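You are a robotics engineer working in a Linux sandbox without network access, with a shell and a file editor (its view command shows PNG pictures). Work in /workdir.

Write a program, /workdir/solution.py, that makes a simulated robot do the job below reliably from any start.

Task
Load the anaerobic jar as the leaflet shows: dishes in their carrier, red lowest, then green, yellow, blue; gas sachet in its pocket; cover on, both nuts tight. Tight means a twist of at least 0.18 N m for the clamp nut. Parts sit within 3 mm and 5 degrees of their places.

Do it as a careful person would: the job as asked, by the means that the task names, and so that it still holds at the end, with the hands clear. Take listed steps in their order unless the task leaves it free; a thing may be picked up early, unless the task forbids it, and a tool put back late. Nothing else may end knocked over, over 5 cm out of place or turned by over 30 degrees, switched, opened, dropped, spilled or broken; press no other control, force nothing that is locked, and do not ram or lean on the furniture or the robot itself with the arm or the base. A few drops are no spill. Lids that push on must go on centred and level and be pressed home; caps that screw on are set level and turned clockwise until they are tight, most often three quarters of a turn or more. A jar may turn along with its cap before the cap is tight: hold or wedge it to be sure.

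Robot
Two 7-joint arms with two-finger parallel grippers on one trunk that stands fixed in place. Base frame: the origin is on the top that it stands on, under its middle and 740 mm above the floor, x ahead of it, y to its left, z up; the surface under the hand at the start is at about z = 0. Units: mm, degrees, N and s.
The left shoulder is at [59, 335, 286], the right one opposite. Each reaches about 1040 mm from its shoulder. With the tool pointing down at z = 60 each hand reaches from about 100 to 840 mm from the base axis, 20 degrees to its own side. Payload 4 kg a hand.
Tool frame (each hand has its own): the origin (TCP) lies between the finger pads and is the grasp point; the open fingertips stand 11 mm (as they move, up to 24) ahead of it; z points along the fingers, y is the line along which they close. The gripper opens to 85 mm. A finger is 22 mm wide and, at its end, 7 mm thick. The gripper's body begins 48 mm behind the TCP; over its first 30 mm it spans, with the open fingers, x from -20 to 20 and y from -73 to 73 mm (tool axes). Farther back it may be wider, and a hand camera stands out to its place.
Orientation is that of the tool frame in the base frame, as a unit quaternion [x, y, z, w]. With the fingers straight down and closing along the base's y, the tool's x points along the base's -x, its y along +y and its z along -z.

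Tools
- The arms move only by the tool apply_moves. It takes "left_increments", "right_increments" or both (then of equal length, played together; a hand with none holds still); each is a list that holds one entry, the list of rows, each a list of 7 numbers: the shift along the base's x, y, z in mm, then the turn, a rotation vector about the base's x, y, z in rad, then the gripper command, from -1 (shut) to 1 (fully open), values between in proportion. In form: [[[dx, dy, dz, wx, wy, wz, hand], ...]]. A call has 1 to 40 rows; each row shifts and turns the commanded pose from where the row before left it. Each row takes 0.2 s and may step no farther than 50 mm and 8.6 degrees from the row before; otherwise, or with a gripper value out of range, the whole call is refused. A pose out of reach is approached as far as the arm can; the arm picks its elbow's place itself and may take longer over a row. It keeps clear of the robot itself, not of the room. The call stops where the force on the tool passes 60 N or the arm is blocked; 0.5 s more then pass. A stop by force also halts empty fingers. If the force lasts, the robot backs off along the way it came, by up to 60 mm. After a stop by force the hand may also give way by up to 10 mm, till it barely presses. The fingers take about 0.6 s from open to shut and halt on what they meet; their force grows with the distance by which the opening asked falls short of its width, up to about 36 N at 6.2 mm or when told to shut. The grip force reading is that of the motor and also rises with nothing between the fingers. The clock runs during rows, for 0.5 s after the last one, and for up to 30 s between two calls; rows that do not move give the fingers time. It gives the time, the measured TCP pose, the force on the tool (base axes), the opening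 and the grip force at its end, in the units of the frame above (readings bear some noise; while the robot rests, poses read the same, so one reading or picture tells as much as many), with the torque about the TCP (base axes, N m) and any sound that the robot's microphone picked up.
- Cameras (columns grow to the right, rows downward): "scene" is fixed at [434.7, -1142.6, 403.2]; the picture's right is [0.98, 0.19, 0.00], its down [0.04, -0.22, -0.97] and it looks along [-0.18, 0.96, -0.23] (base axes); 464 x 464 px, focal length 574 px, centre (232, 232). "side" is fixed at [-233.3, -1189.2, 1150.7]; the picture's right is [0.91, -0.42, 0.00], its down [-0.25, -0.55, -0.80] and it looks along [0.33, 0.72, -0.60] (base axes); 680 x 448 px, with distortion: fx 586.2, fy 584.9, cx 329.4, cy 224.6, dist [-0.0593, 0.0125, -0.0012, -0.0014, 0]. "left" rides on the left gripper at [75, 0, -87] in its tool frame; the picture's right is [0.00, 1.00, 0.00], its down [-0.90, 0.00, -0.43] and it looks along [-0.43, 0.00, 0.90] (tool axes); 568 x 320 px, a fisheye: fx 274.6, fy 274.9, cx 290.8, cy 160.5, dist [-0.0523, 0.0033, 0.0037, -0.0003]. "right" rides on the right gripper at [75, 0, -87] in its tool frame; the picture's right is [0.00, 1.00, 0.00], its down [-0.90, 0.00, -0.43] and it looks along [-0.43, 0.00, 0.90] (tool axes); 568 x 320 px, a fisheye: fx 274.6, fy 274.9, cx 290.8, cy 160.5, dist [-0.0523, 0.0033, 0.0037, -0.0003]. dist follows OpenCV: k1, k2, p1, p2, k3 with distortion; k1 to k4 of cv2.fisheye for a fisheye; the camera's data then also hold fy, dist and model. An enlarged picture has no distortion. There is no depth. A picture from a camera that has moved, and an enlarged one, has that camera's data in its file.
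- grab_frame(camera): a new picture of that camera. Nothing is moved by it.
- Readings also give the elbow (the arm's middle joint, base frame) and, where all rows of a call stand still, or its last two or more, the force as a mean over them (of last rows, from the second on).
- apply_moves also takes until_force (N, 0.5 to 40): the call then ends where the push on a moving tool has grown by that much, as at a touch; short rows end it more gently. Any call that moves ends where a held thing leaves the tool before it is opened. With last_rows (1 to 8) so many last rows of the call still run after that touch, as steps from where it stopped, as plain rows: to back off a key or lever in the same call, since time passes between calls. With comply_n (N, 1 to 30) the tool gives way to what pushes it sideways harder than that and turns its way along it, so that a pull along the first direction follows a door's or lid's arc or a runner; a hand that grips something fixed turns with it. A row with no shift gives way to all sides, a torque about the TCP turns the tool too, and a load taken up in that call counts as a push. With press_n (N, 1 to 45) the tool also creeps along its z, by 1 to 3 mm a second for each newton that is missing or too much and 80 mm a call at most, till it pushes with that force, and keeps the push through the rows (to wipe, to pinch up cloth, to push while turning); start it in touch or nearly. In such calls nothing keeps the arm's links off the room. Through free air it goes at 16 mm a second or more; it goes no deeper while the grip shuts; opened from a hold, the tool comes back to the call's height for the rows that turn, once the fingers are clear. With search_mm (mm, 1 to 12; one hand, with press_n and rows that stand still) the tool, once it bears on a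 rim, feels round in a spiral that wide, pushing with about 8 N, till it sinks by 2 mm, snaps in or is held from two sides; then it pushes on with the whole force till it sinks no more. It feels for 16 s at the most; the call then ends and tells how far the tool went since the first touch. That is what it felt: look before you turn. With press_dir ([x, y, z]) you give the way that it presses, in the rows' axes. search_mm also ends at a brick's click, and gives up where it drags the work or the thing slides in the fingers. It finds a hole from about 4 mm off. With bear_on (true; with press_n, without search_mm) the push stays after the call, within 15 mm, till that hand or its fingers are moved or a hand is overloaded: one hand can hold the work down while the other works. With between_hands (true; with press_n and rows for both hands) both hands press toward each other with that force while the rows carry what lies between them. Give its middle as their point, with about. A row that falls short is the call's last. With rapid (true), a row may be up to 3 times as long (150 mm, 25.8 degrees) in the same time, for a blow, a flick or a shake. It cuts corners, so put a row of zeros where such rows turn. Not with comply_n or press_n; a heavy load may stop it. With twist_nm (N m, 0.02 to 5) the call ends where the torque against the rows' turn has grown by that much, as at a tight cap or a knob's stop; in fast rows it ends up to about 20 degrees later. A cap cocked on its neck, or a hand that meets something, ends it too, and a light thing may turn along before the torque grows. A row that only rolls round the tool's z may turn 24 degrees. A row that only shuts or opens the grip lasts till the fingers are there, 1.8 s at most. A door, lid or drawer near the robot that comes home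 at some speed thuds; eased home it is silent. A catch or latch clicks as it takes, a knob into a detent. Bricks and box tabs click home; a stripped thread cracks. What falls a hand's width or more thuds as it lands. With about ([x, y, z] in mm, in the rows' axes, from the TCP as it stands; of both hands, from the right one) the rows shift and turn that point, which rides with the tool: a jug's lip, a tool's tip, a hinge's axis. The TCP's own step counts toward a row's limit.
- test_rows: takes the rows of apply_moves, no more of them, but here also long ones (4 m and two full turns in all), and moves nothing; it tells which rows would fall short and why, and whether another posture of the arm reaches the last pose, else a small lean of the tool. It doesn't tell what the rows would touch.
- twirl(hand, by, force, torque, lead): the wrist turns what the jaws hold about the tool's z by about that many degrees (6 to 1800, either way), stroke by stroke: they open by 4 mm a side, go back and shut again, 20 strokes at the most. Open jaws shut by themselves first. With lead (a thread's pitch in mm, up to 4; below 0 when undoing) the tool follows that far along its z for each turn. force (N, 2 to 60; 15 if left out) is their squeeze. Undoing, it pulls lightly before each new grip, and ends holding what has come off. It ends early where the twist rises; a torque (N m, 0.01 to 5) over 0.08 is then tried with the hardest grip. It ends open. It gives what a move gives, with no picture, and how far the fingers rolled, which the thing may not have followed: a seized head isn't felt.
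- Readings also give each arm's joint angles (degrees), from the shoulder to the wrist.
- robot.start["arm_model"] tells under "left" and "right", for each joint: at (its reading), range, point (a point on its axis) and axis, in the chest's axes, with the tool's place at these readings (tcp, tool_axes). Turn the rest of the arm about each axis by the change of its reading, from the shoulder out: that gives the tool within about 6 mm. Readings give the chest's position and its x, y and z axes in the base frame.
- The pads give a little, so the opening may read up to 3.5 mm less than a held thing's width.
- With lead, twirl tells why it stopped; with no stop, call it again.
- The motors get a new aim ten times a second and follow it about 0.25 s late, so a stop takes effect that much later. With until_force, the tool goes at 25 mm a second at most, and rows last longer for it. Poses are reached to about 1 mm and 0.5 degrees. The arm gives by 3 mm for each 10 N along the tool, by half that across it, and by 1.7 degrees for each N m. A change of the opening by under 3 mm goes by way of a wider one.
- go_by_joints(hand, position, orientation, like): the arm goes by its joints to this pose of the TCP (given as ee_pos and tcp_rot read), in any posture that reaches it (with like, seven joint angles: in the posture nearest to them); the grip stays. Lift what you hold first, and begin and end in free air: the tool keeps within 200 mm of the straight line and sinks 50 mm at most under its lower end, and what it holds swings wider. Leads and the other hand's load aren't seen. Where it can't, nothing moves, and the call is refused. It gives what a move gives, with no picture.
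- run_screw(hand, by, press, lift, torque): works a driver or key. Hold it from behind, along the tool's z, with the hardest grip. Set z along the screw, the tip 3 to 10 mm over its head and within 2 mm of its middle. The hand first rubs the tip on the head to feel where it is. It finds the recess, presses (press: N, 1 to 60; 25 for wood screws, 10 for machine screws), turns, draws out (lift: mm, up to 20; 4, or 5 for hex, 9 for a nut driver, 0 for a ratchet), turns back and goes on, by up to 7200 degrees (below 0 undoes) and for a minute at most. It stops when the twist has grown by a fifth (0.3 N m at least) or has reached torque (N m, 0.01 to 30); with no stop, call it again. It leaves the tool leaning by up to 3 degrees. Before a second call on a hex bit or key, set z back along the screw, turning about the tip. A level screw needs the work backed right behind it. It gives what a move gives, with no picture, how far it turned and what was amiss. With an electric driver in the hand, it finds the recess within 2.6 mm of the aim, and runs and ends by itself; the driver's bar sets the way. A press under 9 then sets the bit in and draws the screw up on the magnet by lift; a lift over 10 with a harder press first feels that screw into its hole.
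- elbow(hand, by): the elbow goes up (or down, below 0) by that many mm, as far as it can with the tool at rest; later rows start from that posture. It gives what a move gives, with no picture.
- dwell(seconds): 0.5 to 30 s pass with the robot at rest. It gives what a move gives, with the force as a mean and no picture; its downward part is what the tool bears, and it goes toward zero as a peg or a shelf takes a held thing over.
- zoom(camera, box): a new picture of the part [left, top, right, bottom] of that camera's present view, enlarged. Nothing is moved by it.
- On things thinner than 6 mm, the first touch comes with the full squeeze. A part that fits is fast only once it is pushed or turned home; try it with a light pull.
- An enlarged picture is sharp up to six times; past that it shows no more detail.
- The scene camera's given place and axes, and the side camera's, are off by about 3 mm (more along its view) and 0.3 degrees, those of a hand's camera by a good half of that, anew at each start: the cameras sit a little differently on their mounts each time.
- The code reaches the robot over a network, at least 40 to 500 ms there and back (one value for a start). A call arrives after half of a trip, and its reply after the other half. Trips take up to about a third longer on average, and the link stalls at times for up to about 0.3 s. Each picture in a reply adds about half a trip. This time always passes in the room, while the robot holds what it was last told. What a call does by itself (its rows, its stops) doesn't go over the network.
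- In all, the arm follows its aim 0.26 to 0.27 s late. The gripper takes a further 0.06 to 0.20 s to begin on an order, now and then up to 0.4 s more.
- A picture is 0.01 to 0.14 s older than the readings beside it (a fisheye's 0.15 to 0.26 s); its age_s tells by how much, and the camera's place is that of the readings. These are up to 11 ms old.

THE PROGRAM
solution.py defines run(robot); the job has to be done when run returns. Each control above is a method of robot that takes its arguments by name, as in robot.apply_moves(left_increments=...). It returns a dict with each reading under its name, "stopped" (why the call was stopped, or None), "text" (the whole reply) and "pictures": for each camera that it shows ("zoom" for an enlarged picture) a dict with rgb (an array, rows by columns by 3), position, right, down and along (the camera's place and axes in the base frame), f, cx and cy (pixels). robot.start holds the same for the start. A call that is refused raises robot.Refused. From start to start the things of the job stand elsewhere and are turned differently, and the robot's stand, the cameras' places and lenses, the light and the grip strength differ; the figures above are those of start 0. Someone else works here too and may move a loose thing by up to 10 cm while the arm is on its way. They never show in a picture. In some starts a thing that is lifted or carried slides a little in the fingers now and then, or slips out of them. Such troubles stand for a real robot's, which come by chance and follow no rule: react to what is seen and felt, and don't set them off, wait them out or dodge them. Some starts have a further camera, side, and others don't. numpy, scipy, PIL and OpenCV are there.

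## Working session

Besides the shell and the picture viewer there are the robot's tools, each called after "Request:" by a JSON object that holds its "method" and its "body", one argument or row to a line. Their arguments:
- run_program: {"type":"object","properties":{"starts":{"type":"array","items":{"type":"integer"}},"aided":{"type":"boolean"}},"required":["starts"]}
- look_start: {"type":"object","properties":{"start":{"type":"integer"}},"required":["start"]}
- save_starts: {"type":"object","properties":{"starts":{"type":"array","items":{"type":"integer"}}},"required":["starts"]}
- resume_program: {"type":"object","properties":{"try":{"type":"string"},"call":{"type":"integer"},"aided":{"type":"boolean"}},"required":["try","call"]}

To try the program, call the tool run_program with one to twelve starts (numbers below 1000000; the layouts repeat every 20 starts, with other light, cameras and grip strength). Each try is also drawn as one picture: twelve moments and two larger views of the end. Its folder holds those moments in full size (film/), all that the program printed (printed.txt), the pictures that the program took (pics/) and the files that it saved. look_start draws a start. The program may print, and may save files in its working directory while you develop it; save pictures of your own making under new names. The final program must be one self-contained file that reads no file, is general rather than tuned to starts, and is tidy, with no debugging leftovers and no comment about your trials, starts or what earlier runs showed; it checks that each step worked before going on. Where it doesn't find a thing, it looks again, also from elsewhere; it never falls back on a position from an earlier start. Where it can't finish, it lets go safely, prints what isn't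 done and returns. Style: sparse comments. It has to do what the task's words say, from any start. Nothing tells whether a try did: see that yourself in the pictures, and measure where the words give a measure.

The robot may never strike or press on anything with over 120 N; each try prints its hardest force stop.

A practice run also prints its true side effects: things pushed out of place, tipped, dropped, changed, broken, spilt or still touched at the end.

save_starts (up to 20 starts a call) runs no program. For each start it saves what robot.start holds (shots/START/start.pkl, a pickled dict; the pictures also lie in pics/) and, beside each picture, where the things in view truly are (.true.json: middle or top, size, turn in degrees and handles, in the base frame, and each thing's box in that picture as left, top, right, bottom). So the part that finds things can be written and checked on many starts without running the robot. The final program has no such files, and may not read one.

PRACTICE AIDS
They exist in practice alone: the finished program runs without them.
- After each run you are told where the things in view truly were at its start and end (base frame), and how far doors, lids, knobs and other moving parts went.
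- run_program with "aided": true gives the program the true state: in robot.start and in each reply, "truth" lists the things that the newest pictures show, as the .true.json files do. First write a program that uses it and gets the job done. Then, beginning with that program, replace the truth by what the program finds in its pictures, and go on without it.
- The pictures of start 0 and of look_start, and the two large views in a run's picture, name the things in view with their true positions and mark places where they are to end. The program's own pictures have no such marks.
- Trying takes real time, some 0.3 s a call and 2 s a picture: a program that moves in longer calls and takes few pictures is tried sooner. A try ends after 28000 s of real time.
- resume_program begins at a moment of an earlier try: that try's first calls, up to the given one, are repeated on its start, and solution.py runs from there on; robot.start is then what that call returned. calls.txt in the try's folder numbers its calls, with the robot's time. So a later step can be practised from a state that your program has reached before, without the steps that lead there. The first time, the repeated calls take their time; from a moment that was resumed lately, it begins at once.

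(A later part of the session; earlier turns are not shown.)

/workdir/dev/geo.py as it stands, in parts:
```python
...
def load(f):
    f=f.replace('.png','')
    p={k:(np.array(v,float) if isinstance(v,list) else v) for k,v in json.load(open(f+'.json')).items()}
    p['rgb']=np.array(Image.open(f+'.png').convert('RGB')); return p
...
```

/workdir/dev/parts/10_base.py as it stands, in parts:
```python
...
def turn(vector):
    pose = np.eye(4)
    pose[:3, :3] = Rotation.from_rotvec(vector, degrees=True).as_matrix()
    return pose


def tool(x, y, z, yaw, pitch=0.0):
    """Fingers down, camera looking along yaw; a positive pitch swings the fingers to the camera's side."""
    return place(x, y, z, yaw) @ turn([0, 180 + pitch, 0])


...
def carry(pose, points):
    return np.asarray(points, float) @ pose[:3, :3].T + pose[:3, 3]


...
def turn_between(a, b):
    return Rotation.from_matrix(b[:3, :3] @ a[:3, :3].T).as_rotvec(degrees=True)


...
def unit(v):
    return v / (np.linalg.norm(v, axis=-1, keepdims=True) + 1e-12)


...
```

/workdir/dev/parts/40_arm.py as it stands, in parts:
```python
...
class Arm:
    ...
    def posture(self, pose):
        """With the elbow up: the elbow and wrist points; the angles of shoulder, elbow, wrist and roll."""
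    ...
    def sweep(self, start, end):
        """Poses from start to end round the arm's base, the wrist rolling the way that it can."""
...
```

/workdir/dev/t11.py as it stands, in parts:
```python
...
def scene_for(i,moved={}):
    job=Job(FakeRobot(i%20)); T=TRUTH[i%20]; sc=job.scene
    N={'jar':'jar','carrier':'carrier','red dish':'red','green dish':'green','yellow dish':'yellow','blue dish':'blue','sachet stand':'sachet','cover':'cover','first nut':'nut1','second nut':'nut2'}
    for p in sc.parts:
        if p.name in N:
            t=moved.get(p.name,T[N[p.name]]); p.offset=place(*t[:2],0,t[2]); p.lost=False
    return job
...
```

```bash
cd /workdir; grep -n -B28 -A8 "blocked" runs/030_start2/log.txt | cut -c1-220 | head -90
```

```text
339-[474 838s] grip at [62.5, 125.1, 105.8, 147.01, 0.0] err [0.48, 0.69, -0.7] [0.0, 0.0, -0.27]
340-[475 839s] closed 10.8 [0.2, 0.0, 0.1] 29.6 [62.4, 125.0, 105.7, 147.01, 0.11]
341-[476 840s] aim carrier [0.0, -14.2, 8.0, -0.0, 0.0] [2.84]
342-[478 844s]    SOUND heard thud
343-[478 844s] OWN DROP carrier [118.19, 146.59, 149.3, 146.73, 0.0]
344-[479 846s]    SOUND heard thud, thud
345-Trying again: the carrier slipped out of the fingers.
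346-[482 853s] right at [321.0, -329.3, 400.8, -90.32, 0.11] elbow off [2.0, -34.0, -1.0] y -363.9 roll 90
347-[486 858s] right at [410.2, -349.5, 399.9, -180.0, 0.34] elbow off [3.0, 9.0, 1.0] y -322.8 roll 3
348-[489 862s] right at [430.1, -119.7, 401.0, 180.0, 0.26] elbow off [-4.0, 13.0, -1.0] y -261.5 roll -30
349-[493 867s] right at [430.7, -190.3, 401.1, 89.84, 0.36] elbow off [-8.0, 29.0, -3.0] y -272.2 roll -111
350-[499 877s] left at [319.5, 329.9, 399.4, 89.84, 0.0] elbow off [2.0, 26.0, -2.0] y 355.6 roll -90
351-[503 882s] left at [411.5, 350.7, 400.7, 179.66, 0.36] elbow off [2.0, -7.0, 2.0] y 324.6 roll -3
352-[506 885s] left at [430.1, 120.2, 399.0, -179.66, 0.32] elbow off [-3.0, -3.0, 2.0] y 271.4 roll 30
353-[510 890s] left at [429.4, 190.5, 400.2, -90.0, 0.26] elbow off [-7.0, -21.0, 0.0] y 279.9 roll 111
354-[511 890s] guesses jar [(0.94, [381.0, -75.0]), (0.08, [618.0, -528.0]), (0.08, [387.0, -204.0]), (0.08, [597.0, -504.0]), (0.07, [411.0, -75.0])]
355-[511 890s] guesses cover [(0.91, [393.0, -279.0]), (0.07, [636.0, -465.0]), (0.05, [582.0, -462.0]), (0.02, [564.0, -162.0])]
356-[511 890s] guesses first nut [(1.02, [168.0, -216.0]), (0.19, [297.0, -126.0]), (0.18, [276.0, -168.0]), (0.12, [273.0, -99.0]), (0.11, [279.0, -24.0])]
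357-[511 890s] guesses second nut [(1.04, [366.0, 141.0]), (0.14, [432.0, 27.0]), (0.11, [279.0, -24.0]), (0.1, [294.0, -63.0]), (0.09, [75.0, 93.0])]
358-[511 890s] guesses carrier []
359-[511 890s] guesses sachet stand [(0.99, [252.0, -273.0]), (0.06, [60.0, 81.0]), (0.04, [516.0, 528.0])]
360-[516 901s]    elbow right [-13.85, -118.97, -13.33] -> [-14.85, -89.67, -8.33] roll 107.28
361-[518 909s] right at [120.1, 149.0, 174.5, -90.49, 0.46] elbow off [-4.0, -0.0, 1.0] y -118.6 roll 7
362-[519 909s] match blue dish pic 71 [119.13, 151.72, 48.0, 146.57, 0.0] share 0.01 [0.01, 0.0, 0.0, 0.01] 0 was [118.96, 147.57, 48.0, 146.57, 0.0]
363-[524 919s]    elbow left [-16.55, 86.52, -5.64] -> [-10.58, 49.31, -1.17] roll -107.29
364-[525 924s] left at [164.9, 120.1, 173.4, 149.84, 0.36] elbow off [-118.0, -85.0, -26.0] y 233.6 roll 33
365-[526 924s] match blue dish pic 72 [121.48, 147.42, 48.0, 146.57, 0.0] share 0.01 [0.01, 0.01, 0.01, 0.0] 0 was [118.96, 147.57, 48.0, 146.57, 0.0]
366-[528 927s]    elbow left [-119.07, -82.92, -25.61] -> [-41.15, -24.67, -1.83] roll 33.05
367:[529 929s]    STOP apply_moves stopped in row 9 (left hand): the arm was blocked (upper arm on something outside); the commanded pose is now 
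368-[531 932s]    elbow left [98.03, 133.53, -25.93] -> [22.19, 43.25, -5.1] roll -36.88
369-[532 936s] left at [381.1, -57.9, 173.7, 119.49, 0.26] elbow off [-78.0, -74.0, -23.0] y 78.6 roll -10
370-[533 936s] match blue dish pic 73 [389.09, -74.05, 48.48, -158.57, 0.0] share 0.09 [0.02, 0.03, 0.07, 0.09] 0 was [382.68, -61.27, 56.0, 175.9, 0.0]
371-[535 939s]    elbow left [-77.5, -75.02, -23.75] -> [-44.48, -40.43, -5.88] roll -10.2
372-[536 942s] left at [383.8, -60.1, 174.2, 59.59, 0.26] elbow off [-59.0, -54.0, -12.0] y 98.4 roll -70
373-[537 942s] match blue dish pic 74 [375.35, -74.28, 47.54, 139.05, 0.0] share 0.09 [0.01, 0.09, 0.09, 0.09] 0 was [382.68, -61.27, 56.0, 175.9, 0.0]
374-[539 944s]    elbow left [-58.95, -53.7, -12.13] -> [-46.82, -39.1, -5.71] roll -70.27
375-[541 949s]    elbow left [-86.23, -88.78, -32.4] -> [-36.46, -34.86, -5.15] roll -6.17
376-[542 952s] left at [379.9, -62.0, 172.7, 179.66, 0.16] elbow off [-76.0, -76.0, -23.0] y 74.9 roll 50
377-[543 952s] match blue dish pic 75 [395.73, -62.71, 47.59, -58.58, 0.0] share 0.09 [0.01, 0.04, 0.09, 0.09] 0 was [382.68, -61.27, 56.0, 175.9, 0.0]
378-Trying again: not found: carrier.
379-[546 956s]    elbow left [-77.97, -75.17, -17.23] -> [-46.67, -43.62, -8.11] roll 50.39
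380-[548 962s] left at [264.9, 329.4, 400.6, 90.0, 0.26] elbow off [10.0, 86.0, -5.0] y 415.7 roll -90
381-[551 965s]    elbow left [11.18, 85.29, -5.0] -> [-0.18, 12.15, 1.25] roll -89.71
382-[553 969s] left at [354.4, 350.8, 400.5, 179.77, 0.41] elbow off [4.0, -5.0, -2.0] y 323.6 roll -4
383-[556 973s] left at [374.7, 118.5, 400.1, 179.89, 0.26] elbow off [-20.0, -40.0, -4.0] y 254.3 roll 34
384-[560 978s] left at [375.1, 190.1, 400.5, -90.16, 0.16] elbow off [-16.0, -41.0, -2.0] y 276.1 roll 114
385:[564 986s]    STOP apply_moves stopped in row 12 (left hand): the arm was blocked (upper arm on something outside); the commanded pose is now
386:Trying again: the left arm was stopped: stopped in row 12 (left hand): the arm was blocked (upper arm on something outside); the commanded pose is now the measured one.
387-[566 988s]    elbow left [-4.95, 162.04, -24.34] -> [-14.13, 96.89, -6.75] roll -103.3
388-[567 990s] left at [290.4, 330.5, 398.9, 90.0, 0.16] elbow off [7.0, 63.0, -1.0] y 392.6 roll -90
389-[571 995s] left at [378.9, 350.1, 399.6, -179.89, 0.26] elbow off [3.0, -30.0, 1.0] y 300.4 roll -4
390-[574 998s] left at [400.6, 120.5, 400.3, -180.0, 0.32] elbow off [-28.0, -58.0, -6.0] y 227.1 roll 32
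391-[578 1003s]    elbow left [-28.32, -65.8, -5.83] -> [-15.79, -35.39, -0.33] roll 71.86
392-[579 1005s] left at [399.5, 189.1, 399.8, -89.84, 0.11] elbow off [-18.0, -46.0, -2.0] y 263.4 roll 112
393-[585 1015s]    elbow right [-14.24, -88.48, -6.68] -> [-11.01, -38.6, -2.82] roll 107.7
394-[586 1017s] right at [290.0, -330.0, 399.9, -89.84, 0.32] elbow off [1.0, -19.0, 0.0] y -349.0 roll 90
```

```bash
cd /workdir; ls runs/030_start2 | head -30; sed -n '525,570p' runs/030_start2/calls.txt | cut -c1-200; grep -c . runs/030_start2/calls.txt; grep -h "blocked" runs/*/log.txt | cut -c1-160 | sort | uniq -c | sort -rn | head -20
```

```text
calls.txt
film
film.png
kept.pkl
log.txt
pics
printed.txt
solution.py
525 923.5 s apply_moves
526 923.7 s zoom
527 924.8 s test_rows
528 926.9 s elbow
529 929.3 s apply_moves
530 929.9 s test_rows
531 932.1 s elbow
532 935.9 s apply_moves
533 936.1 s zoom
534 937.2 s test_rows
535 938.9 s elbow
536 941.8 s apply_moves
537 942.1 s zoom
538 943.1 s test_rows
539 944.5 s elbow
540 947.1 s apply_moves
541 949.1 s elbow
542 951.7 s apply_moves
543 951.9 s zoom
544 953.9 s apply_moves
545 954.2 s test_rows
546 955.8 s elbow
547 958.8 s apply_moves
548 961.9 s apply_moves
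549 962.2 s grab_frame
550 962.5 s test_rows
551 964.6 s elbow
552 966.8 s apply_moves
553 969.2 s apply_moves
554 969.4 s grab_frame
555 969.8 s test_rows
556 973.0 s apply_moves
557 973.2 s grab_frame
558 973.5 s test_rows
559 975.5 s apply_moves
560 977.9 s apply_moves
561 978.1 s grab_frame
562 978.5 s test_rows
563 981.7 s apply_moves
564 985.6 s apply_moves
565 985.9 s test_rows
566 987.5 s elbow
567 989.7 s apply_moves
568 990.0 s grab_frame
569 990.4 s test_rows
570 992.3 s apply_moves
839
      2 While clearing away: the left arm was stopped: stopped in row 3 (left hand): the arm was blocked (upper arm on something outside); the commanded pose is now the
      1 trouble the left arm was stopped: stopped in row 7 (left hand): the arm was blocked (upper arm on something outside); the commanded pose is now the measured one
      1 [76 150s]    STOP apply_moves stopped in row 7 (left hand): the arm was blocked (upper arm on something outside); the commanded pose is now 
      1 [72 138s]    STOP apply_moves stopped in row 7 (left hand): the arm was blocked (upper arm on something outside); the commanded pose is now 
      1 [691 1157s]    STOP apply_moves stopped in row 3 (left hand): the arm was blocked (upper arm on something outside); the commanded pose is now 
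      1 [689 1155s]    STOP apply_moves stopped in row 3 (left hand): the arm was blocked (upper arm on something outside); the commanded pose is now 
      1 [686 1152s]    STOP apply_moves stopped in row 17 (left hand): the arm was blocked (upper arm on something outside); the commanded pose is now
      1 [577 984s]    STOP apply_moves stopped in row 19 (left hand): the arm was blocked (upper arm on something outside); the commanded pose is now
      1 [564 986s]    STOP apply_moves stopped in row 12 (left hand): the arm was blocked (upper arm on something outside); the commanded pose is now
      1 [529 929s]    STOP apply_moves stopped in row 9 (left hand): the arm was blocked (upper arm on something outside); the commanded pose is now 
      1 While clearing away: the left arm was stopped: stopped in row 17 (left hand): the arm was blocked (upper arm on something outside); the commanded pose is now th
      1 Trying again: the left arm was stopped: stopped in row 19 (left hand): the arm was blocked (upper arm on something outside); the commanded pose is now the measu
      1 Trying again: the left arm was stopped: stopped in row 12 (left hand): the arm was blocked (upper arm on something outside); the commanded pose is now the measu
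      1 <run_path>.Trouble: the left arm was stopped: stopped in row 7 (left hand): the arm was blocked (upper arm on something outside); the commanded pose is now the 
```

```bash
cd /workdir; cat dev/devrun.py dev/build_dev.sh dev/caps.py dev/slip_test.py; for f in runs/0{19,20,21,22,27,28,29,30}*/log.txt; do echo $f $(grep -E "left at" $f | sed -E 's/.* y ([-0-9.]+) roll.*/\1/' | sort -n | tail -3) '|' $(grep -E "right at" $f | sed -E 's/.* y ([-0-9.]+) roll.*/\1/' | sort -n | head -3); done
```

```text
KEPT=[]
def keep(view,part,pose,share):
    import pickle
    KEPT.append(dict(index=view.index,name=part.name,mount=view.mount.copy(),tool=view.tool,prior=part.pose,pose=pose,share=share,clear=np.packbits(view.clear),held=isinstance(part.holder,Arm),holder=getattr(part.holder,'name',None)))
    pickle.dump(KEPT,open('kept.pkl','wb'))
    for t in note.link.reply.get('truth') or []:
        if part.name.split()[-1] in t['name'] and 'leaflet' not in t['name'] and np.linalg.norm(np.subtract(t['centre'],carry(pose,[0,0,part.kind.height/2])))<12:
            note('    truth',t['centre'],t['yaw'],t['tilt'],t['foot_top_z'])
_run=run
def run(robot):
    import sys,traceback
    out=sys.stdout; sys.stdout=open('log.txt','w',buffering=1); np.set_printoptions(suppress=True,linewidth=200)
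    try: _run(robot)
    except Exception: traceback.print_exc(file=sys.stdout)
    sys.stdout=out
    for l in open('log.txt'):
        if not l.startswith('['): print(l.rstrip()[:160])
#!/bin/bash
cd /workdir/dev
cat parts/*.py devrun.py "$@" > ../solution.py
python3 -m py_compile ../solution.py
MOST_TROUBLES,MOST_REPEATS=9,4
DROPS={'green dish':1,'carrier':1,'sachet':1,'cover':1,'second nut':1}
_play=Arm.play; _rng=np.random.default_rng(1); _init=Job.__init__
def _ini(self,robot): _init(self,robot); Arm.job=self
Job.__init__=_ini
def play(self,rows,**o):
    sc=Arm.job.scene; p=sc.held_by(self)
    flat=[k for k,r in enumerate(rows) if np.hypot(r[0],r[1])>12]
    if p and DROPS.get(p.name) and len(flat)>=2 and (p is not sc.carrier or len(sc.riders(p))==4):
        DROPS[p.name]-=1; k=flat[0]; g=2*(p.grip.width+25)/85-1
        _play(self,rows[:k]+[[*np.multiply(rows[k][:6],0.3).tolist(),g]]*3+[[0.0]*6+[g]]*3); note('OWN DROP',p.name,p.pose)
        return _play(self,self.still(5)) or 'own drop'
    return _play(self,rows,**o)
Arm.play=play
MOST_TROUBLES,MOST_REPEATS=14,4
runs/019_start44/log.txt 333.2 337.2 339.0 | -339.7 -337.0 -326.2
runs/020_start45/log.txt 334.3 334.9 335.9 | -336.2 -336.0 -333.2
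runs/021_start46/log.txt 389.8 434.1 456.3 | -342.4 -337.2 -336.6
runs/021_start47/log.txt 340.4 349.9 370.8 | -391.3 -338.0 -337.7
runs/022_start49/log.txt 394.7 403.7 404.5 | -412.5 -336.6 -332.5
runs/022_start57/log.txt 342.1 394.1 442.6 | -370.2 -351.7 -338.2
runs/027_start3/log.txt 337.7 343.0 431.5 | -427.2 -385.6 -362.1
runs/028_start4/log.txt 381.0 384.8 397.2 | -428.1 -388.0 -369.9
runs/029_start4/log.txt 369.5 374.0 376.5 | -403.3 -372.0 -349.1
runs/030_start2/log.txt 401.0 415.7 432.5 | -371.5 -363.9 -357.6
```

```bash
cd /workdir; grep -c "blocked" runs/*/log.txt | grep -v ":0"; tail -22 runs/030_start2/log.txt | cut -c1-200; cat runs/030_start2/printed.txt | tail -5 | cut -c1-250; ls shots | head -30; ls shots/2 shots/2/pics
```

```text
runs/018_start43/log.txt:8
runs/026_start3/log.txt:4
runs/030_start2/log.txt:3
[805 1365s] right at [119.6, 148.3, 173.9, 150.09, 0.26] elbow off [48.0, -5.0, -7.0] y -123.5 roll -113
[806 1365s] match blue dish pic 130 [112.43, 141.92, 48.0, -8.13, 0.0] share 0.01 [0.01, 0.01, 0.01, 0.01] 0 was [118.96, 147.57, 48.0, 146.57, 0.0]
[809 1371s]    elbow right [96.79, -3.27, -20.28] -> [31.87, -5.52, -3.21] roll -43.35
[811 1375s]    elbow right [87.79, -3.71, -14.28] -> [66.96, -4.12, -9.13] roll 34.95
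[812 1378s] right at [119.2, 148.1, 174.0, -0.11, 0.34] elbow off [111.0, -1.0, -24.0] y -119.7 roll 97
[813 1378s] match blue dish pic 131 [106.17, 150.39, 48.0, 81.57, 0.0] share 0.01 [0.0, 0.01, 0.01, 0.01] 0 was [118.96, 147.57, 48.0, 146.57, 0.0]
[815 1380s]    elbow right [111.9, -1.85, -23.98] -> [60.16, -5.69, -6.96] roll 96.46
[819 1390s]    elbow left [-5.75, 157.86, -19.77] -> [-11.4, 83.51, -4.04] roll -108.14
[821 1396s] left at [118.8, 94.0, 174.3, 90.08, 0.26] elbow off [-28.0, -11.0, -1.0] y 298.7 roll -14
[822 1396s] match blue dish pic 132 [112.01, 133.27, 48.0, -128.43, 0.0] share 0.03 [0.0, 0.03, 0.03, 0.03] 0 was [118.96, 147.57, 48.0, 146.57, 0.0]
[824 1400s] left at [382.5, -58.3, 174.5, 90.0, 0.26] elbow off [-61.0, -56.0, -13.0] y 96.9 roll -40
[825 1400s] match blue dish pic 133 [382.55, -75.75, 47.4, 135.95, 0.0] share 0.09 [0.01, 0.09, 0.09, 0.09] 0 was [382.68, -61.27, 56.0, 175.9, 0.0]
[827 1403s]    elbow left [-61.71, -55.82, -12.4] -> [-47.05, -43.36, -7.61] roll -40.02
[828 1406s] left at [380.9, -60.1, 174.3, 149.87, 0.32] elbow off [-88.0, -88.0, -31.0] y 64.4 roll 21
[829 1406s] match blue dish pic 134 [382.68, -61.27, 56.0, 175.9, 0.0] share 0.0 [0.02, 0.06, 0.05, 0.06] 0 was [382.68, -61.27, 56.0, 175.9, 0.0]
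[831 1409s]    elbow left [-89.25, -87.6, -30.77] -> [-39.49, -33.95, -3.13] roll 20.05
[833 1413s]    elbow left [-55.91, -56.92, -10.28] -> [-49.27, -43.91, -5.31] roll -43.39
[834 1415s] left at [385.3, -60.1, 174.3, 30.02, 0.26] elbow off [-61.0, -54.0, -13.0] y 97.6 roll -100
[835 1415s] match blue dish pic 135 [370.55, -69.14, 47.95, 57.44, 0.0] share 0.09 [0.02, 0.09, 0.09, 0.09] 0 was [382.68, -61.27, 56.0, 175.9, 0.0]
Trying again: not found: carrier.
[837 1418s]    elbow left [-60.44, -53.04, -13.34] -> [-46.34, -40.57, -6.41] roll -99.56
['the red dish is not in its place', 'the green dish is not in its place', 'the yellow dish is not in its place', 'the blue dish is not in its place', 'the carrier is not in its place', 'the sachet is
Trying again: the left arm was stopped: stopped in row 12 (left hand): the arm was blocked (upper arm on something outside); the commanded pose is now the measu
Trying again: not found: carrier.
Trying again: not found: carrier.
Trying again: not found: carrier.
Trying again: not found: carrier.
0
1
10
11
12
13
14
15
16
17
18
19
2
3
4
5
6
7
8
9
shots/2:
pics
start.pkl

shots/2/pics:
000_left.json
000_left.png
000_left.true.json
000_right.json
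000_right.png
000_right.true.json
000_scene.json
000_scene.png
000_scene.true.json
000_side.json
000_side.png
000_side.true.json
```

View /workdir/runs/030_start2/film.png

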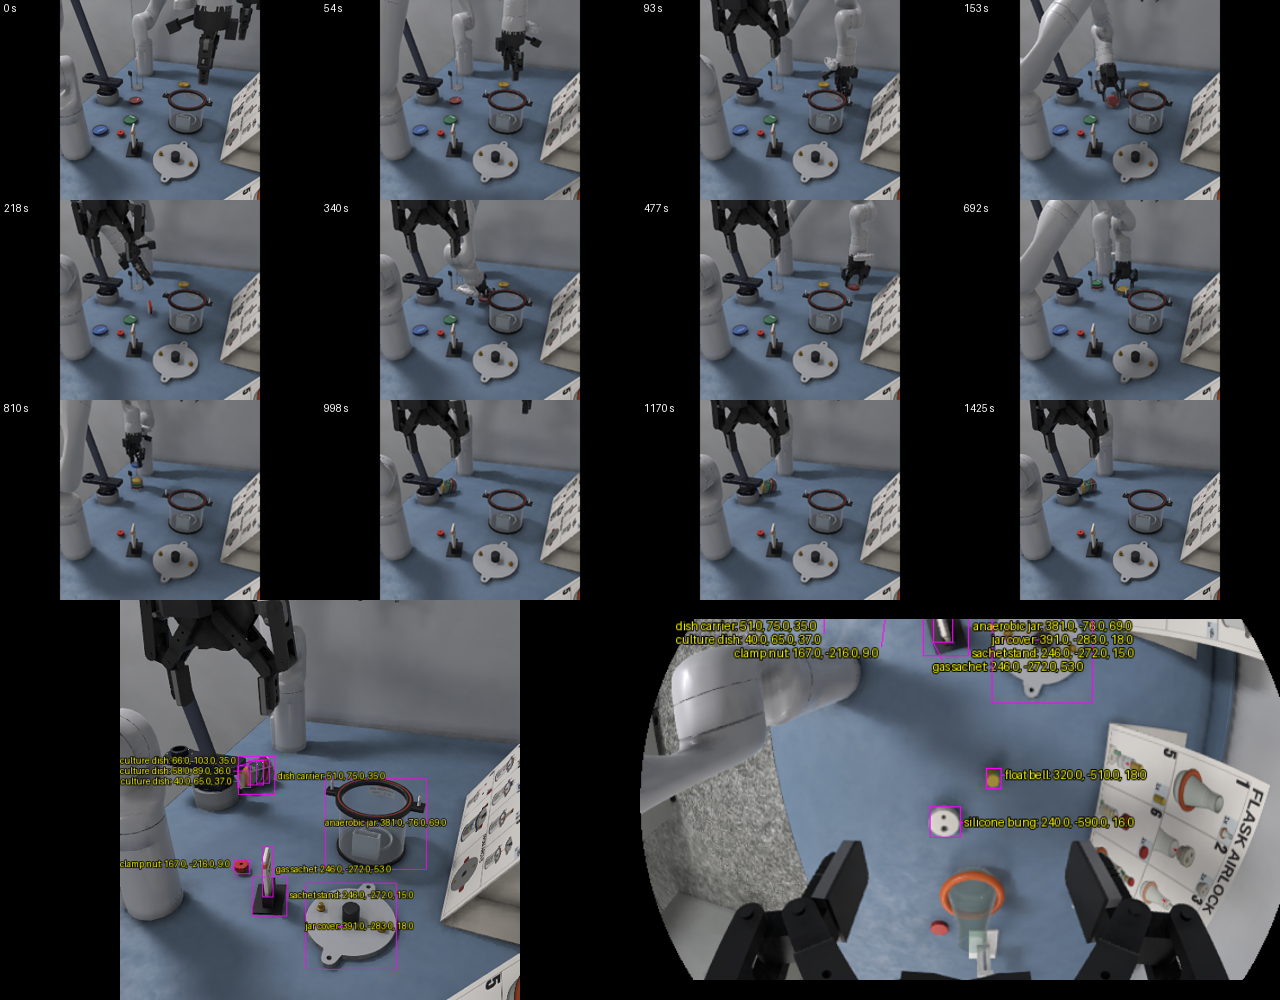

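```bash
cd /workdir; sed -n 1,60p dev/t11.py; python3 - <<'E'
import pickle,numpy as np
s=pickle.load(open('shots/2/start.pkl','rb'))
m=s['arm_model']['left']
for k,v in m.items(): print(k,np.round(v,2).tolist())
print(s['chest position'])
E
grep -n -B6 -A3 "blocked" runs/026_start3/log.txt | cut -c1-170 | head -40
```

```text
from dv import *
class FakeRobot:
    Refused=Exception
    def __init__(s,i): s.start=pickle.load(open(f'/workdir/shots/{i}/start.pkl','rb'))
def scene_for(i,moved={}):
    job=Job(FakeRobot(i%20)); T=TRUTH[i%20]; sc=job.scene
    N={'jar':'jar','carrier':'carrier','red dish':'red','green dish':'green','yellow dish':'yellow','blue dish':'blue','sachet stand':'sachet','cover':'cover','first nut':'nut1','second nut':'nut2'}
    for p in sc.parts:
        if p.name in N:
            t=moved.get(p.name,T[N[p.name]]); p.offset=place(*t[:2],0,t[2]); p.lost=False
    return job
if __name__=='__main__':
    job=scene_for(4,{'yellow dish':(305.5,430.5,100.6),'red dish':(136,144,0),'green dish':(136,144,0)}); sc=job.scene
    S=shots('../runs/028_start4'); views=[loadview(f) for f in S[59:67]]; print([v.name[-12:] for v in views])
    c=Chart(views); sc.surroundings=c.surroundings(sc.placed())
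    P=sc.surroundings; m=(abs(P[:,0]-305)<40)&(P[:,1]>440); 
    for y in np.unique(P[m,1]): print(y,P[m&(P[:,1]==y),2].max(),end=' | ')
    d=sc.dishes[2]; pl=Planner(sc,d); arm=job.arms[0]
    for g in d.kind.grips:
        pose=d.pose@g.pose
        print(round(yaw_of(pose)),g.pitch,round(arm.reach(pose),2),round(arm.reach(at_height(pose,180)),2),round(clearance(pose,75,pl.loose[arm]),1),np.round(arm.posture(pose)[2:]))
    grid([Image.fromarray(v.rgb.astype(np.uint8)) for v in views[:4]]+[Image.fromarray(cv2.applyColorMap((c.top/345*255).astype(np.uint8),cv2.COLORMAP_JET)[::-1,::-1,::-1].copy()).resize((520,320),Image.NEAREST)],'../pics/m.png',2)
at [16.86, 34.64, -23.38, 56.87, 13.03, 90.73, 143.72]
range [[-175.0, 175.0], [-126.0, 126.0], [-175.0, 175.0], [2.0, 145.0], [-175.0, 175.0], [-117.0, 117.0], [-175.0, 175.0]]
point [[60.0, 330.0, -128.3], [61.6, 335.1, 0.0], [177.8, 306.6, 173.1], [288.6, 266.9, 347.7], [452.9, 138.6, 351.7], [538.2, 75.8, 353.1], [538.1, 75.6, 185.6]]
axis [[0.0, 0.0, -1.0], [0.29, 0.96, 0.0], [0.54, -0.16, 0.82], [0.58, 0.78, -0.23], [0.81, -0.59, 0.01], [0.59, 0.81, 0.0], [0.0, 0.0, -1.0]]
43-[62 121s] left at [452.7, 230.1, 72.9, -150.58, 34.91] elbow off [-1.0, -90.0, -13.0] y 233.4 roll 22
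44-[63 121s] match first nut pic 10 [439.58, 221.86, -0.0, -149.97, 0.0] share 0.73 [0.72, 0.73, 0.73, 0.42] 1 was [439.5, 222.29, -0.0, -150.36, 0.0]
45-[63 121s]     truth [439.0, 222.0, 12.0] 120.0 90 [-5.0, 29.0]
46-[66 126s] grip at [454.0, 230.2, 27.3, -150.07, 34.97] err [0.36, 0.21, -0.25] [0.04, 0.05, 0.1]
47-[67 128s] closed 23.8 [-0.1, -0.2, 0.4] 34.0 [454.0, 230.2, 27.4, -150.07, 34.97]
48-[70 131s]    elbow left [-0.11, -85.9, -19.59] -> [-2.1, -28.92, -3.08] roll 20.99
49:[72 138s]    STOP apply_moves stopped in row 7 (left hand): the arm was blocked (upper arm on something outside); the commanded pose is now 
50:trouble the left arm was stopped: stopped in row 7 (left hand): the arm was blocked (upper arm on something outside); the commanded pose is now the measured one
51-[75 146s]    elbow left [19.05, 144.96, -28.29] -> [8.21, 78.28, -8.1] roll 37.58
52:[76 150s]    STOP apply_moves stopped in row 7 (left hand): the arm was blocked (upper arm on something outside); the commanded pose is now 
53-Traceback (most recent call last):
54-  File "solution.py", line 1846, in run
55-    try: _run(robot)
--
68-    ~~~~~~~~~~^^^^^^^^^^^
69-  File "solution.py", line 1139, in glide
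70-    self.go(arm, list(leg), pause=2 * (leg is legs[-1]))
71-    ~~~~~~~^^^^^^^^^^^^^^^^^^^^^^^^^^^^^^^^^^^^^^^^^^^^^
72-  File "solution.py", line 1132, in go
73-    raise Trouble(f"the {arm.side} arm was stopped: {stopped}")
74:<run_path>.Trouble: the left arm was stopped: stopped in row 7 (left hand): the arm was blocked (upper arm on something outside); the commanded pose is now the measureTraceback (most recent call last):
  File "<stdin>", line 4, in <module>
    return _wrapfunc(a, 'round', decimals=decimals, out=out)
    return _wrapit(obj, method, *args, **kwds)
    result = getattr(arr, method)(*args, **kwds)
numpy._core._exceptions._UFuncOutputCastingError: Cannot cast ufunc 'multiply' output from dtype('float64') to dtype('bool') with casting rule 'same_kind'
```

```bash
cd /workdir/dev; cat > k1.py <<'E'
from t11 import *
from scipy.optimize import least_squares
class Chain:
    def __init__(s,start,side):
        m=start['arm_model'][side]; s.at=np.array(m['at']); s.P=np.array(m['point'])+start['chest position']; s.A=unit(np.array(m['axis'])); s.rng=np.array(m['range'])
        s.T=np.eye(4); s.T[:3,3]=np.array(m['tcp'])+start['chest position']; s.T[:3,:3]=Rotation.from_matrix(np.array(m['tool_axes']).T).as_matrix()
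    def fk(s,q):
        M=np.eye(4); pts=[];axs=[]
        for p,a,d in zip(s.P,s.A,q-s.at):
            pts.append(carry(M,p)); axs.append(M[:3,:3]@a)
            R=turn(a*d); R[:3,3]=p-R[:3,:3]@p; M=M@R
        return M@s.T,np.array(pts),np.array(axs)
    def jac(s,q):
        T,p,a=s.fk(q); return np.vstack([np.cross(a,T[:3,3]-p).T/1000,a.T]),T,p
    def err(s,T,G): return np.r_[(G-T)[:3,3]/1000,np.radians(turn_between(T,G))]
    def step(s,q,G,W=np.ones(7),null=0,q0=None):
        for it in range(4):
            J,T,p=s.jac(q); Jp=(W[:,None]*J.T)@np.linalg.inv(J@(W[:,None]*J.T)+1e-6*np.eye(6))
            q=q+np.degrees(Jp@s.err(T,G))
            if null and it==0: q=q+(np.eye(7)-Jp@J)@(q0-q)*null
        return q
    def solve(s,arm,G,off=np.zeros(3)):
        e,_,lean,bend,flex,roll=arm.posture(G); b=np.degrees(np.arctan2(*(G[:2,3]-arm.shoulder[:2])[::-1]))
        q=np.array([-b,lean,0,bend,0,flex,-roll*arm.outward])
        def r(q): T,p,_=s.fk(q); return np.r_[s.err(T,G)*1000,0.1*(p[3]-e-off)]
        return least_squares(r,q).x
if __name__=='__main__':
    job=scene_for(2); arm=job.arms[0]; st=job.link.robot.start; ch=Chain(st,'left'); np.set_printoptions(suppress=True,precision=1,linewidth=200)
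    print(np.round(ch.fk(np.array(st['left_joint angles']))[0],2),arm.pose,arm.shoulder,arm.upper,arm.fore)
    def run(a,off,goals,**k):
        q=ch.solve(arm,a,np.array(off)); print('q',q,ch.fk(q)[1][3]-arm.posture(a)[0]); out=[]
        for g in goals:
            for G in arm.sweep(a,g)[1:]:
                q=ch.step(q,G,**k); e=ch.fk(q)[1][3]; out.append((round(arm.roll(G)),*np.round(e-arm.posture(G)[0])[:2].tolist(),round(e[1])))
            a=g
        print(out[::2],out[-1],q)
    run(tool(375,190,400,-90),(-16,-41,-2),[arm.rest])
    run(tool(165,120,173,150),(-41,-25,-2),[tool(370,220,173,180),tool(70,120,173,30)])
    run(tool(165,120,173,150),(-41,-25,-2),[tool(119,94,173,90)])
    run(tool(381,-58,173,119.5),(-44,-40,-6),[tool(384,-60,174,59.6)])
    run(tool(265,329,400,90),(0,12,0),[tool(355,350,400,180),tool(375,120,400,180),tool(375,190,400,-90)])
E
python3 k1.py
```

```text
[[ -1.    0.    0.  537.6]
 [  0.    1.   -0.   74.9]
 [ -0.   -0.   -1.  329.4]
 [  0.    0.    0.    1. ]] [[ -1.    0.    0.  538.2]
 [  0.    1.    0.   75.6]
 [  0.    0.   -1.  329.4]
 [  0.    0.    0.    1. ]] [ 59.9 329.9 285.6] 420.8739241150489 314.40186068151695
q [  86.9    6.6   72.4   86.7   -6.3   91.3 -104.7] [-15.  -41.2  -2.4]
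[(104, -11.0, -32.0, 289), (85, -4.0, -12.0, 313), (66, 3.0, 11.0, 340), (46, 11.0, 41.0, 372), (27, 22.0, 79.0, 411), (8, 35.0, 123.0, 454), (-11, 52.0, 166.0, 496), (-31, 70.0, 208.0, 535), (-50, 91.0, 246.0, 569), (-69, 113.0, 280.0, 598), (-88, 138.0, 310.0, 622), (-108, 165.0, 335.0, 640)] (-108, 165.0, 335.0, 640) [104.2 -50.4  39.  100.3  33.4 118.4  30.5]
q [148.4   5.8  93.3 135.2  -8.2  45.5 -19.3] [-41.7 -23.7  -2.7]
[(31, -42.0, -31.0, 277), (27, -59.0, -72.0, 222), (23, -51.0, -105.0, 185), (20, -29.0, -131.0, 167), (11, -41.0, -107.0, 184), (2, -46.0, -83.0, 204), (-6, -45.0, -60.0, 227), (-15, -39.0, -39.0, 250), (-24, -30.0, -23.0, 272), (-32, -19.0, -11.0, 291), (-41, -8.0, -3.0, 308), (-50, 2.0, 1.0, 323), (-58, 11.0, 1.0, 335)] (-63, 15.0, 1.0, 341) [122.3  -2.8  34.5 137.7   2.3  44.6  60.5]
q [148.4   5.8  93.3 135.2  -8.2  45.5 -19.3] [-41.7 -23.7  -2.7]
[(27, -35.0, -18.0, 298), (16, -28.0, -13.0, 302), (4, -28.0, -11.0, 301), (-8, -28.0, -9.0, 301)] (-14, -28.0, -8.0, 301) [143.6   4.1  73.2 133.9  -5.5  45.1  23.5]
q [ 66.1  34.4  25.7  87.2 -16.1  62.1  23.8] [-44.  -39.8  -6.8]
[(-18, -40.0, -36.0, 116), (-33, -33.0, -29.0, 123), (-48, -26.0, -23.0, 129), (-63, -19.0, -16.0, 135)] (-70, -15.0, -13.0, 138) [56.6 33.5 10.4 85.9 -6.6 61.2 75.7]
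q [  3.7 -15.1   2.5 101.9   0.7  93.2  88.8] [ 0.2 12.  -0.2]
[(-83, 0.0, 9.0, 339), (-68, -0.0, 5.0, 334), (-54, -0.0, 3.0, 331), (-40, -0.0, 2.0, 330), (-25, -0.0, 2.0, 330), (-11, -0.0, 3.0, 332), (1, 0.0, 5.0, 335), (12, 2.0, 9.0, 335), (23, 7.0, 16.0, 330), (34, 16.0, 22.0, 317), (47, 13.0, 20.0, 319), (60, 11.0, 17.0, 320), (74, 9.0, 15.0, 322), (87, 7.0, 13.0, 324), (101, 6.0, 11.0, 326), (114, 5.0, 10.0, 327)] (114, 5.0, 10.0, 327) [  14.2    4.5  -10.5   84.8    0.8   90.8 -114.7]
```

```bash
cd /workdir/dev; cat mock.py; cd ..; grep -h "elbow left \[" runs/0{21,22,27,28,29,30}*/log.txt | awk -F'[][,]' '$5>90{print}' | cut -c1-120
```

```text
import sys,pickle,json,os,time,random,numpy as np
from scipy.spatial.transform import Rotation as R
os.makedirs(f'/tmp/mock{os.getpid()}',exist_ok=True); os.chdir(f'/tmp/mock{os.getpid()}')
G={}; exec(compile(open('/workdir/solution.py').read(),'solution.py','exec'),G)
globals().update({k:G[k] for k in 'place inverse apart yaw_of carry drum Part at_height'.split()})
TRUTH=json.load(open('/workdir/dev/truth.json')); CHAOS=float(os.environ.get('CHAOS',0))
NAMES={'jar':'jar','carrier':'carrier','red dish':'red','green dish':'green','yellow dish':'yellow','blue dish':'blue','sachet stand':'sachet','cover':'cover','first nut':'nut1','second nut':'nut2'}
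W=dict(dish=56.2,carrier=10.9,sachet=39.9,cover=27.9,nut=26)
class Hand:
    def __init__(s,m,side): s.m,s.side=m,side
    @property
    def pose(s):
        T=np.eye(4); T[:3,3]=s.m.s[s.side+'_ee_pos']; T[:3,:3]=R.from_quat(s.m.s[s.side+'_tcp_rot']).as_matrix(); return T
class Mock:
    class Refused(Exception): pass
    def __init__(s,i):
        s.start=pickle.load(open(f'/workdir/shots/{i%20}/start.pkl','rb')); s.s={k:v for k,v in s.start.items() if k not in('pictures','arm_model')}; s.pics=0; s.T=T=TRUTH[str(i%20)]
        s.w=G['Scene']([]); s.by={p.name:p for p in s.w.parts}; s.hands={k:Hand(s,k) for k in('left','right')}; s.rng=random.Random(i); s.thread={}; s.events=[]
        for n,k in NAMES.items(): s.by[n].offset=place(*T[k][:2],0,T[k][2])
        for p in s.rng.sample([p for p in s.w.parts if p.holder is None],int(os.environ.get('SHUFFLE',0))):
            for _ in range(60):
                a,d=s.rng.uniform(0,6.283),s.rng.uniform(50,100); P=place(d*np.cos(a),d*np.sin(a))@p.pose@place(yaw=s.rng.uniform(-30,30))
                L=place(*T['leaflet'][:2],0,T['leaflet'][2]) if 'leaflet' in T else place(720,0,0,-90); q=carry(inverse(L),P[:3,3])
                if (q[1]+p.kind.radius<-115 or abs(q[0])>230+p.kind.radius) and 20+p.kind.radius<P[0,3]<560 and -400<P[1,3]<480 and all(apart(P,place(*at))>r+p.kind.radius+15 for at,r in G['ROBOT_COLUMNS']) and all(apart(P,q.pose)>q.kind.radius+p.kind.radius+float(os.environ.get('GAP',15)) for q in s.w.parts if q is not p and q.holder is None):
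                    p.offset=P; s.events.append(f'{p.name} {P[:2,3].round()} {yaw_of(P):.0f}'); break
    def support(s,p):
        w=s.w; P=p.pose; best=(0,None)
        if p in w.dishes and apart(P,w.carrier.pose)<9: best=(w.carrier.pose[2,3]+3+15*len(w.riders(w.carrier)),w.carrier)
        if p is w.sachet and apart(P,w.stand.pose)<5: best=(5,w.stand)
        if apart(P,w.jar.pose)<90: best=(136.3 if p in w.nuts else 118 if p is w.cover else 8,w.jar)
        return best
    def drop(s,p):
        z,h=s.support(p); P=p.pose; p.holder=None; p.offset=place(*P[:2,3],z,yaw_of(P)); p.pass_to(h)
        if p in s.w.nuts and h: s.thread[p]=133.5; p.offset[2,3]=133.5
    def apply_moves(s,**k):
        stop=t0=None
        for side,h in s.hands.items():
            rows=k.get(side+'_increments',[[]])[0]; assert len(rows)<=40
            for r in rows:
                assert np.linalg.norm(r[:3])<=50 and np.degrees(np.linalg.norm(r[3:6]))<=(24 if not any(r[:2]) else 8.6) and abs(r[6])<=1,r
                s.s[side+'_ee_pos']=list(np.add(s.s[side+'_ee_pos'],r[:3])); s.s[side+'_tcp_rot']=list((R.from_rotvec(r[3:6])*R.from_quat(s.s[side+'_tcp_rot'])).as_quat())
                s.s['time']+=max(0.2,np.linalg.norm(r[:3])/25 if 'until_force' in k else 0); s.s[side+'_wrist_torque']=[0,0,0]
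                p=next((p for p in s.w.parts if p.holder is h),None)
                if r[6]>-1:
                    s.s[side+'_width']=(r[6]+1)*42.5
                    if p: s.drop(p)
                elif not p:
                    c=[q for q in s.w.parts if q.kind.grips and min(np.linalg.norm((q.pose@g.pose-h.pose)[:3,3]) for g in q.kind.grips[:12])<13]
                    s.s[side+'_width']=W[c[-1].name.split()[-1]] if c else 0
                    if c and c[-1] in s.thread:
                        n=c[-1]; s.thread[n]+=np.degrees(r[5])/360; n.offset=at_height(n.offset@place(yaw=np.degrees(r[5])),max(127,s.thread[n])); tq=max(0,127-s.thread[n])*2; t0=tq if t0 is None else t0; s.s[side+'_wrist_torque']=[0,0,tq]
                        if tq-t0>k.get('twist_nm',9): stop='twist'; break
                    elif c: c[-1].pass_to(h)
                elif r[2]<0 and 'until_force' in k and p.pose[2,3]<s.support(p)[0]:
                    s.s[side+'_ee_pos'][2]+=s.support(p)[0]-p.pose[2,3]; stop='force'; break
                elif r[2]>10 and p is not s.w.sachet and s.rng.random()<CHAOS*0.04 and s.support(p)[1] is None:
                    s.drop(p); s.s[side+'_width']=0; stop='left'; s.events.append('slip '+p.name); break
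            if len(rows)>8 and s.rng.random()<CHAOS*0.02:
                p=s.rng.choice([p for p in s.w.parts if p.holder is None])
                for _ in range(30):
                    P=place(s.rng.uniform(-70,70),s.rng.uniform(-70,70))@p.pose@place(yaw=s.rng.uniform(-30,30))
                    if 120<P[0,3]<470 and abs(P[1,3])<300 and all(apart(P,q.pose)>q.kind.radius+p.kind.radius+25 for q in s.w.parts if q is not p and q.holder is None): p.offset=P; s.events.append('moved '+p.name); break
            s.s[side+'_ft_force']=[0,0,k.get('press_n',0)]
        s.s['time']+=0.8; return s.reply(stop)
    def reply(s,stop=None):
        for a in s.job.arms: s.s[a.side+'_elbow']=a.posture(s.hands[a.side].pose)[0]
        return dict(s.s,stopped=stop)
    def go_by_joints(s,hand,position,orientation,like): s.s[hand+'_ee_pos']=position; s.s[hand+'_tcp_rot']=orientation; s.s['time']+=4; return s.reply()
    def elbow(s,**k): return s.reply()
    def test_rows(s,**k): return {'every row is in reach':1}
    def zoom(s,camera,box=(0,0,5,5)):
        s.pics+=1; assert 0<=box[0]<box[2]<=568 and 0<=box[1]<box[3]<=320,box
        T=s.hands[camera].pose; p=dict(rgb=np.zeros((8,8,3)),position=T[:3,:3]@[75,0,-87]+T[:3,3],right=T[:3,1],down=T[:3,:3]@[-.9024,0,-.4309],along=T[:3,:3]@[-.4309,0,.9024],f=300,cx=284,cy=284)
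        return {'pictures':{'zoom':p,camera:p}}
    grab_frame=zoom
def match(self,view,part,spread,turned,free=None):
    self.scene.shape(part)(np.array([50.,60,200]))
    if part.name=='stud': return True
    for q in m.w.parts:
        if (q.kind in part.guises or q.name==part.name) and np.linalg.norm((q.pose-part.pose)[:3,3])<spread+3:
            P=min(q.twins(q.pose),key=lambda t:abs(G['wrap'](yaw_of(t)-yaw_of(part.pose))))
            if abs(G['wrap'](yaw_of(P)-yaw_of(part.pose)))<turned+6: self.scene.note_place(part,P); return True
    return False
class Chart:
    def __init__(s,v): pass
    def candidates(s,signs,lift=0): return [(1.0,place(*p.pose[:2,3]+[2,-3])) for p in m.w.parts if p.kind.signs and p.kind.signs[0]==signs[0] and abs(p.pose[2,3]-lift)<6]
    def surroundings(s,parts):
        pts=[drum(r,330,at) for at,r in G['ROBOT_COLUMNS']]
        if 'leaflet' in m.T: pts.append(carry(place(*m.T['leaflet'][:2],0,m.T['leaflet'][2]),[(x,-99-float(os.environ.get('NEAR',0))+150*t,15+265*t) for x in np.arange(-215,216,10) for t in np.linspace(0,1,30)]))
        if os.environ.get('PESS'):
            L=m.T.get('leaflet',[710,0,-90]); pts.append(carry(place(*L[:2],0,L[2]),[(x,y,z) for x in np.arange(-215,216,10) for y in (-99,-60,-20) for z in range(0,346,15)]))
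            pts.append([(x,y,z) for x in (575,610,650) for y in range(-540,-250,10) for z in range(0,346,15)])
            pts.append([(x,530,z) for x in range(0,720,10) for z in range(0,346,15)])
        return np.vstack(pts)
G['Hands'].match=match; G['Chart']=Chart; G['fit']=lambda v,e,p,*a,**k:(p,0.9); G['keep']=lambda *a:0
init=G['Job'].__init__
def ini(self,robot): init(self,robot); robot.job=self
G['Job'].__init__=ini
for i in map(int,sys.argv[1:]):
    m=Mock(i); t=time.time(); print('==',i); G['run'](m); L=open('log.txt').read(); os.system(f'cp log.txt /tmp/mocklog{i}.txt')
    ok=all(d.holder is m.w.carrier and abs(yaw_of(d.offset))<3 for d in m.w.dishes) and all(p.holder is m.w.jar for p in (m.w.carrier,m.w.sachet,m.w.cover,*m.w.nuts)) and all(v<126.9 for v in m.thread.values())
    print('  ',ok,round(m.s['time']),'s',m.pics,'pics',m.job.link.count,'calls',L.count('detour'),'detours',L.count('carrier first'),round(time.time()-t),m.events)
[226 375s]    elbow left [-13.87, 112.11, -19.28] -> [-6.38, 42.46, -1.83] roll -102.29
[101 159s]    elbow left [-16.11, 104.99, -10.17] -> [-14.65, 82.98, -4.64] roll -107.69
[613 1112s]    elbow left [1.91, 193.59, -30.55] -> [-13.81, 93.44, -10.2] roll -107.83
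[259 379s]    elbow left [-13.0, 117.66, -13.13] -> [-13.99, 89.22, -6.15] roll -107.41
[233 409s]    elbow left [25.44, 109.56, -10.23] -> [11.05, 73.89, -4.6] roll -88.55
[36 67s]    elbow left [-11.19, 104.69, -10.11] -> [-15.37, 66.41, -4.45] roll -107.14
[390 687s]    elbow left [12.43, 111.04, -25.66] -> [2.72, 32.6, -2.66] roll -86.1
[201 368s]    elbow left [34.91, 249.68, -61.33] -> [-15.79, 67.58, -1.23] roll -107.77
[247 446s]    elbow left [-11.64, 97.4, -11.62] -> [-13.12, 67.76, -7.83] roll -107.72
[299 548s]    elbow left [-14.23, 92.32, -9.72] -> [-10.51, 50.98, -1.64] roll -107.91
[297 527s]    elbow left [-6.5, 147.94, -19.84] -> [-14.5, 77.54, -1.94] roll -107.71
[336 592s]    elbow left [-12.03, 97.39, -9.02] -> [-13.11, 69.05, -6.84] roll -107.46
[437 767s]    elbow left [-0.39, 189.7, -35.3] -> [-15.49, 82.87, -7.03] roll -107.93
[285 488s]    elbow left [34.54, 90.67, -16.74] -> [10.85, 20.25, 1.66] roll -39.84
[531 932s]    elbow left [98.03, 133.53, -25.93] -> [22.19, 43.25, -5.1] roll -36.88
[566 988s]    elbow left [-4.95, 162.04, -24.34] -> [-14.13, 96.89, -6.75] roll -103.3
[615 1064s]    elbow left [-4.26, 158.16, -21.58] -> [-15.75, 82.79, -7.06] roll -107.29
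[683 1172s]    elbow left [-17.4, 91.91, -7.3] -> [-12.95, 58.3, -1.69] roll -108.3
[707 1210s]    elbow left [18.1, 103.36, -6.46] -> [6.79, 58.66, -1.84] roll -90.14
[752 1283s]    elbow left [-3.05, 173.18, -25.84] -> [-12.42, 44.69, 1.98] roll -107.67
[819 1390s]    elbow left [-5.75, 157.86, -19.77] -> [-11.4, 83.51, -4.04] roll -108.14
```

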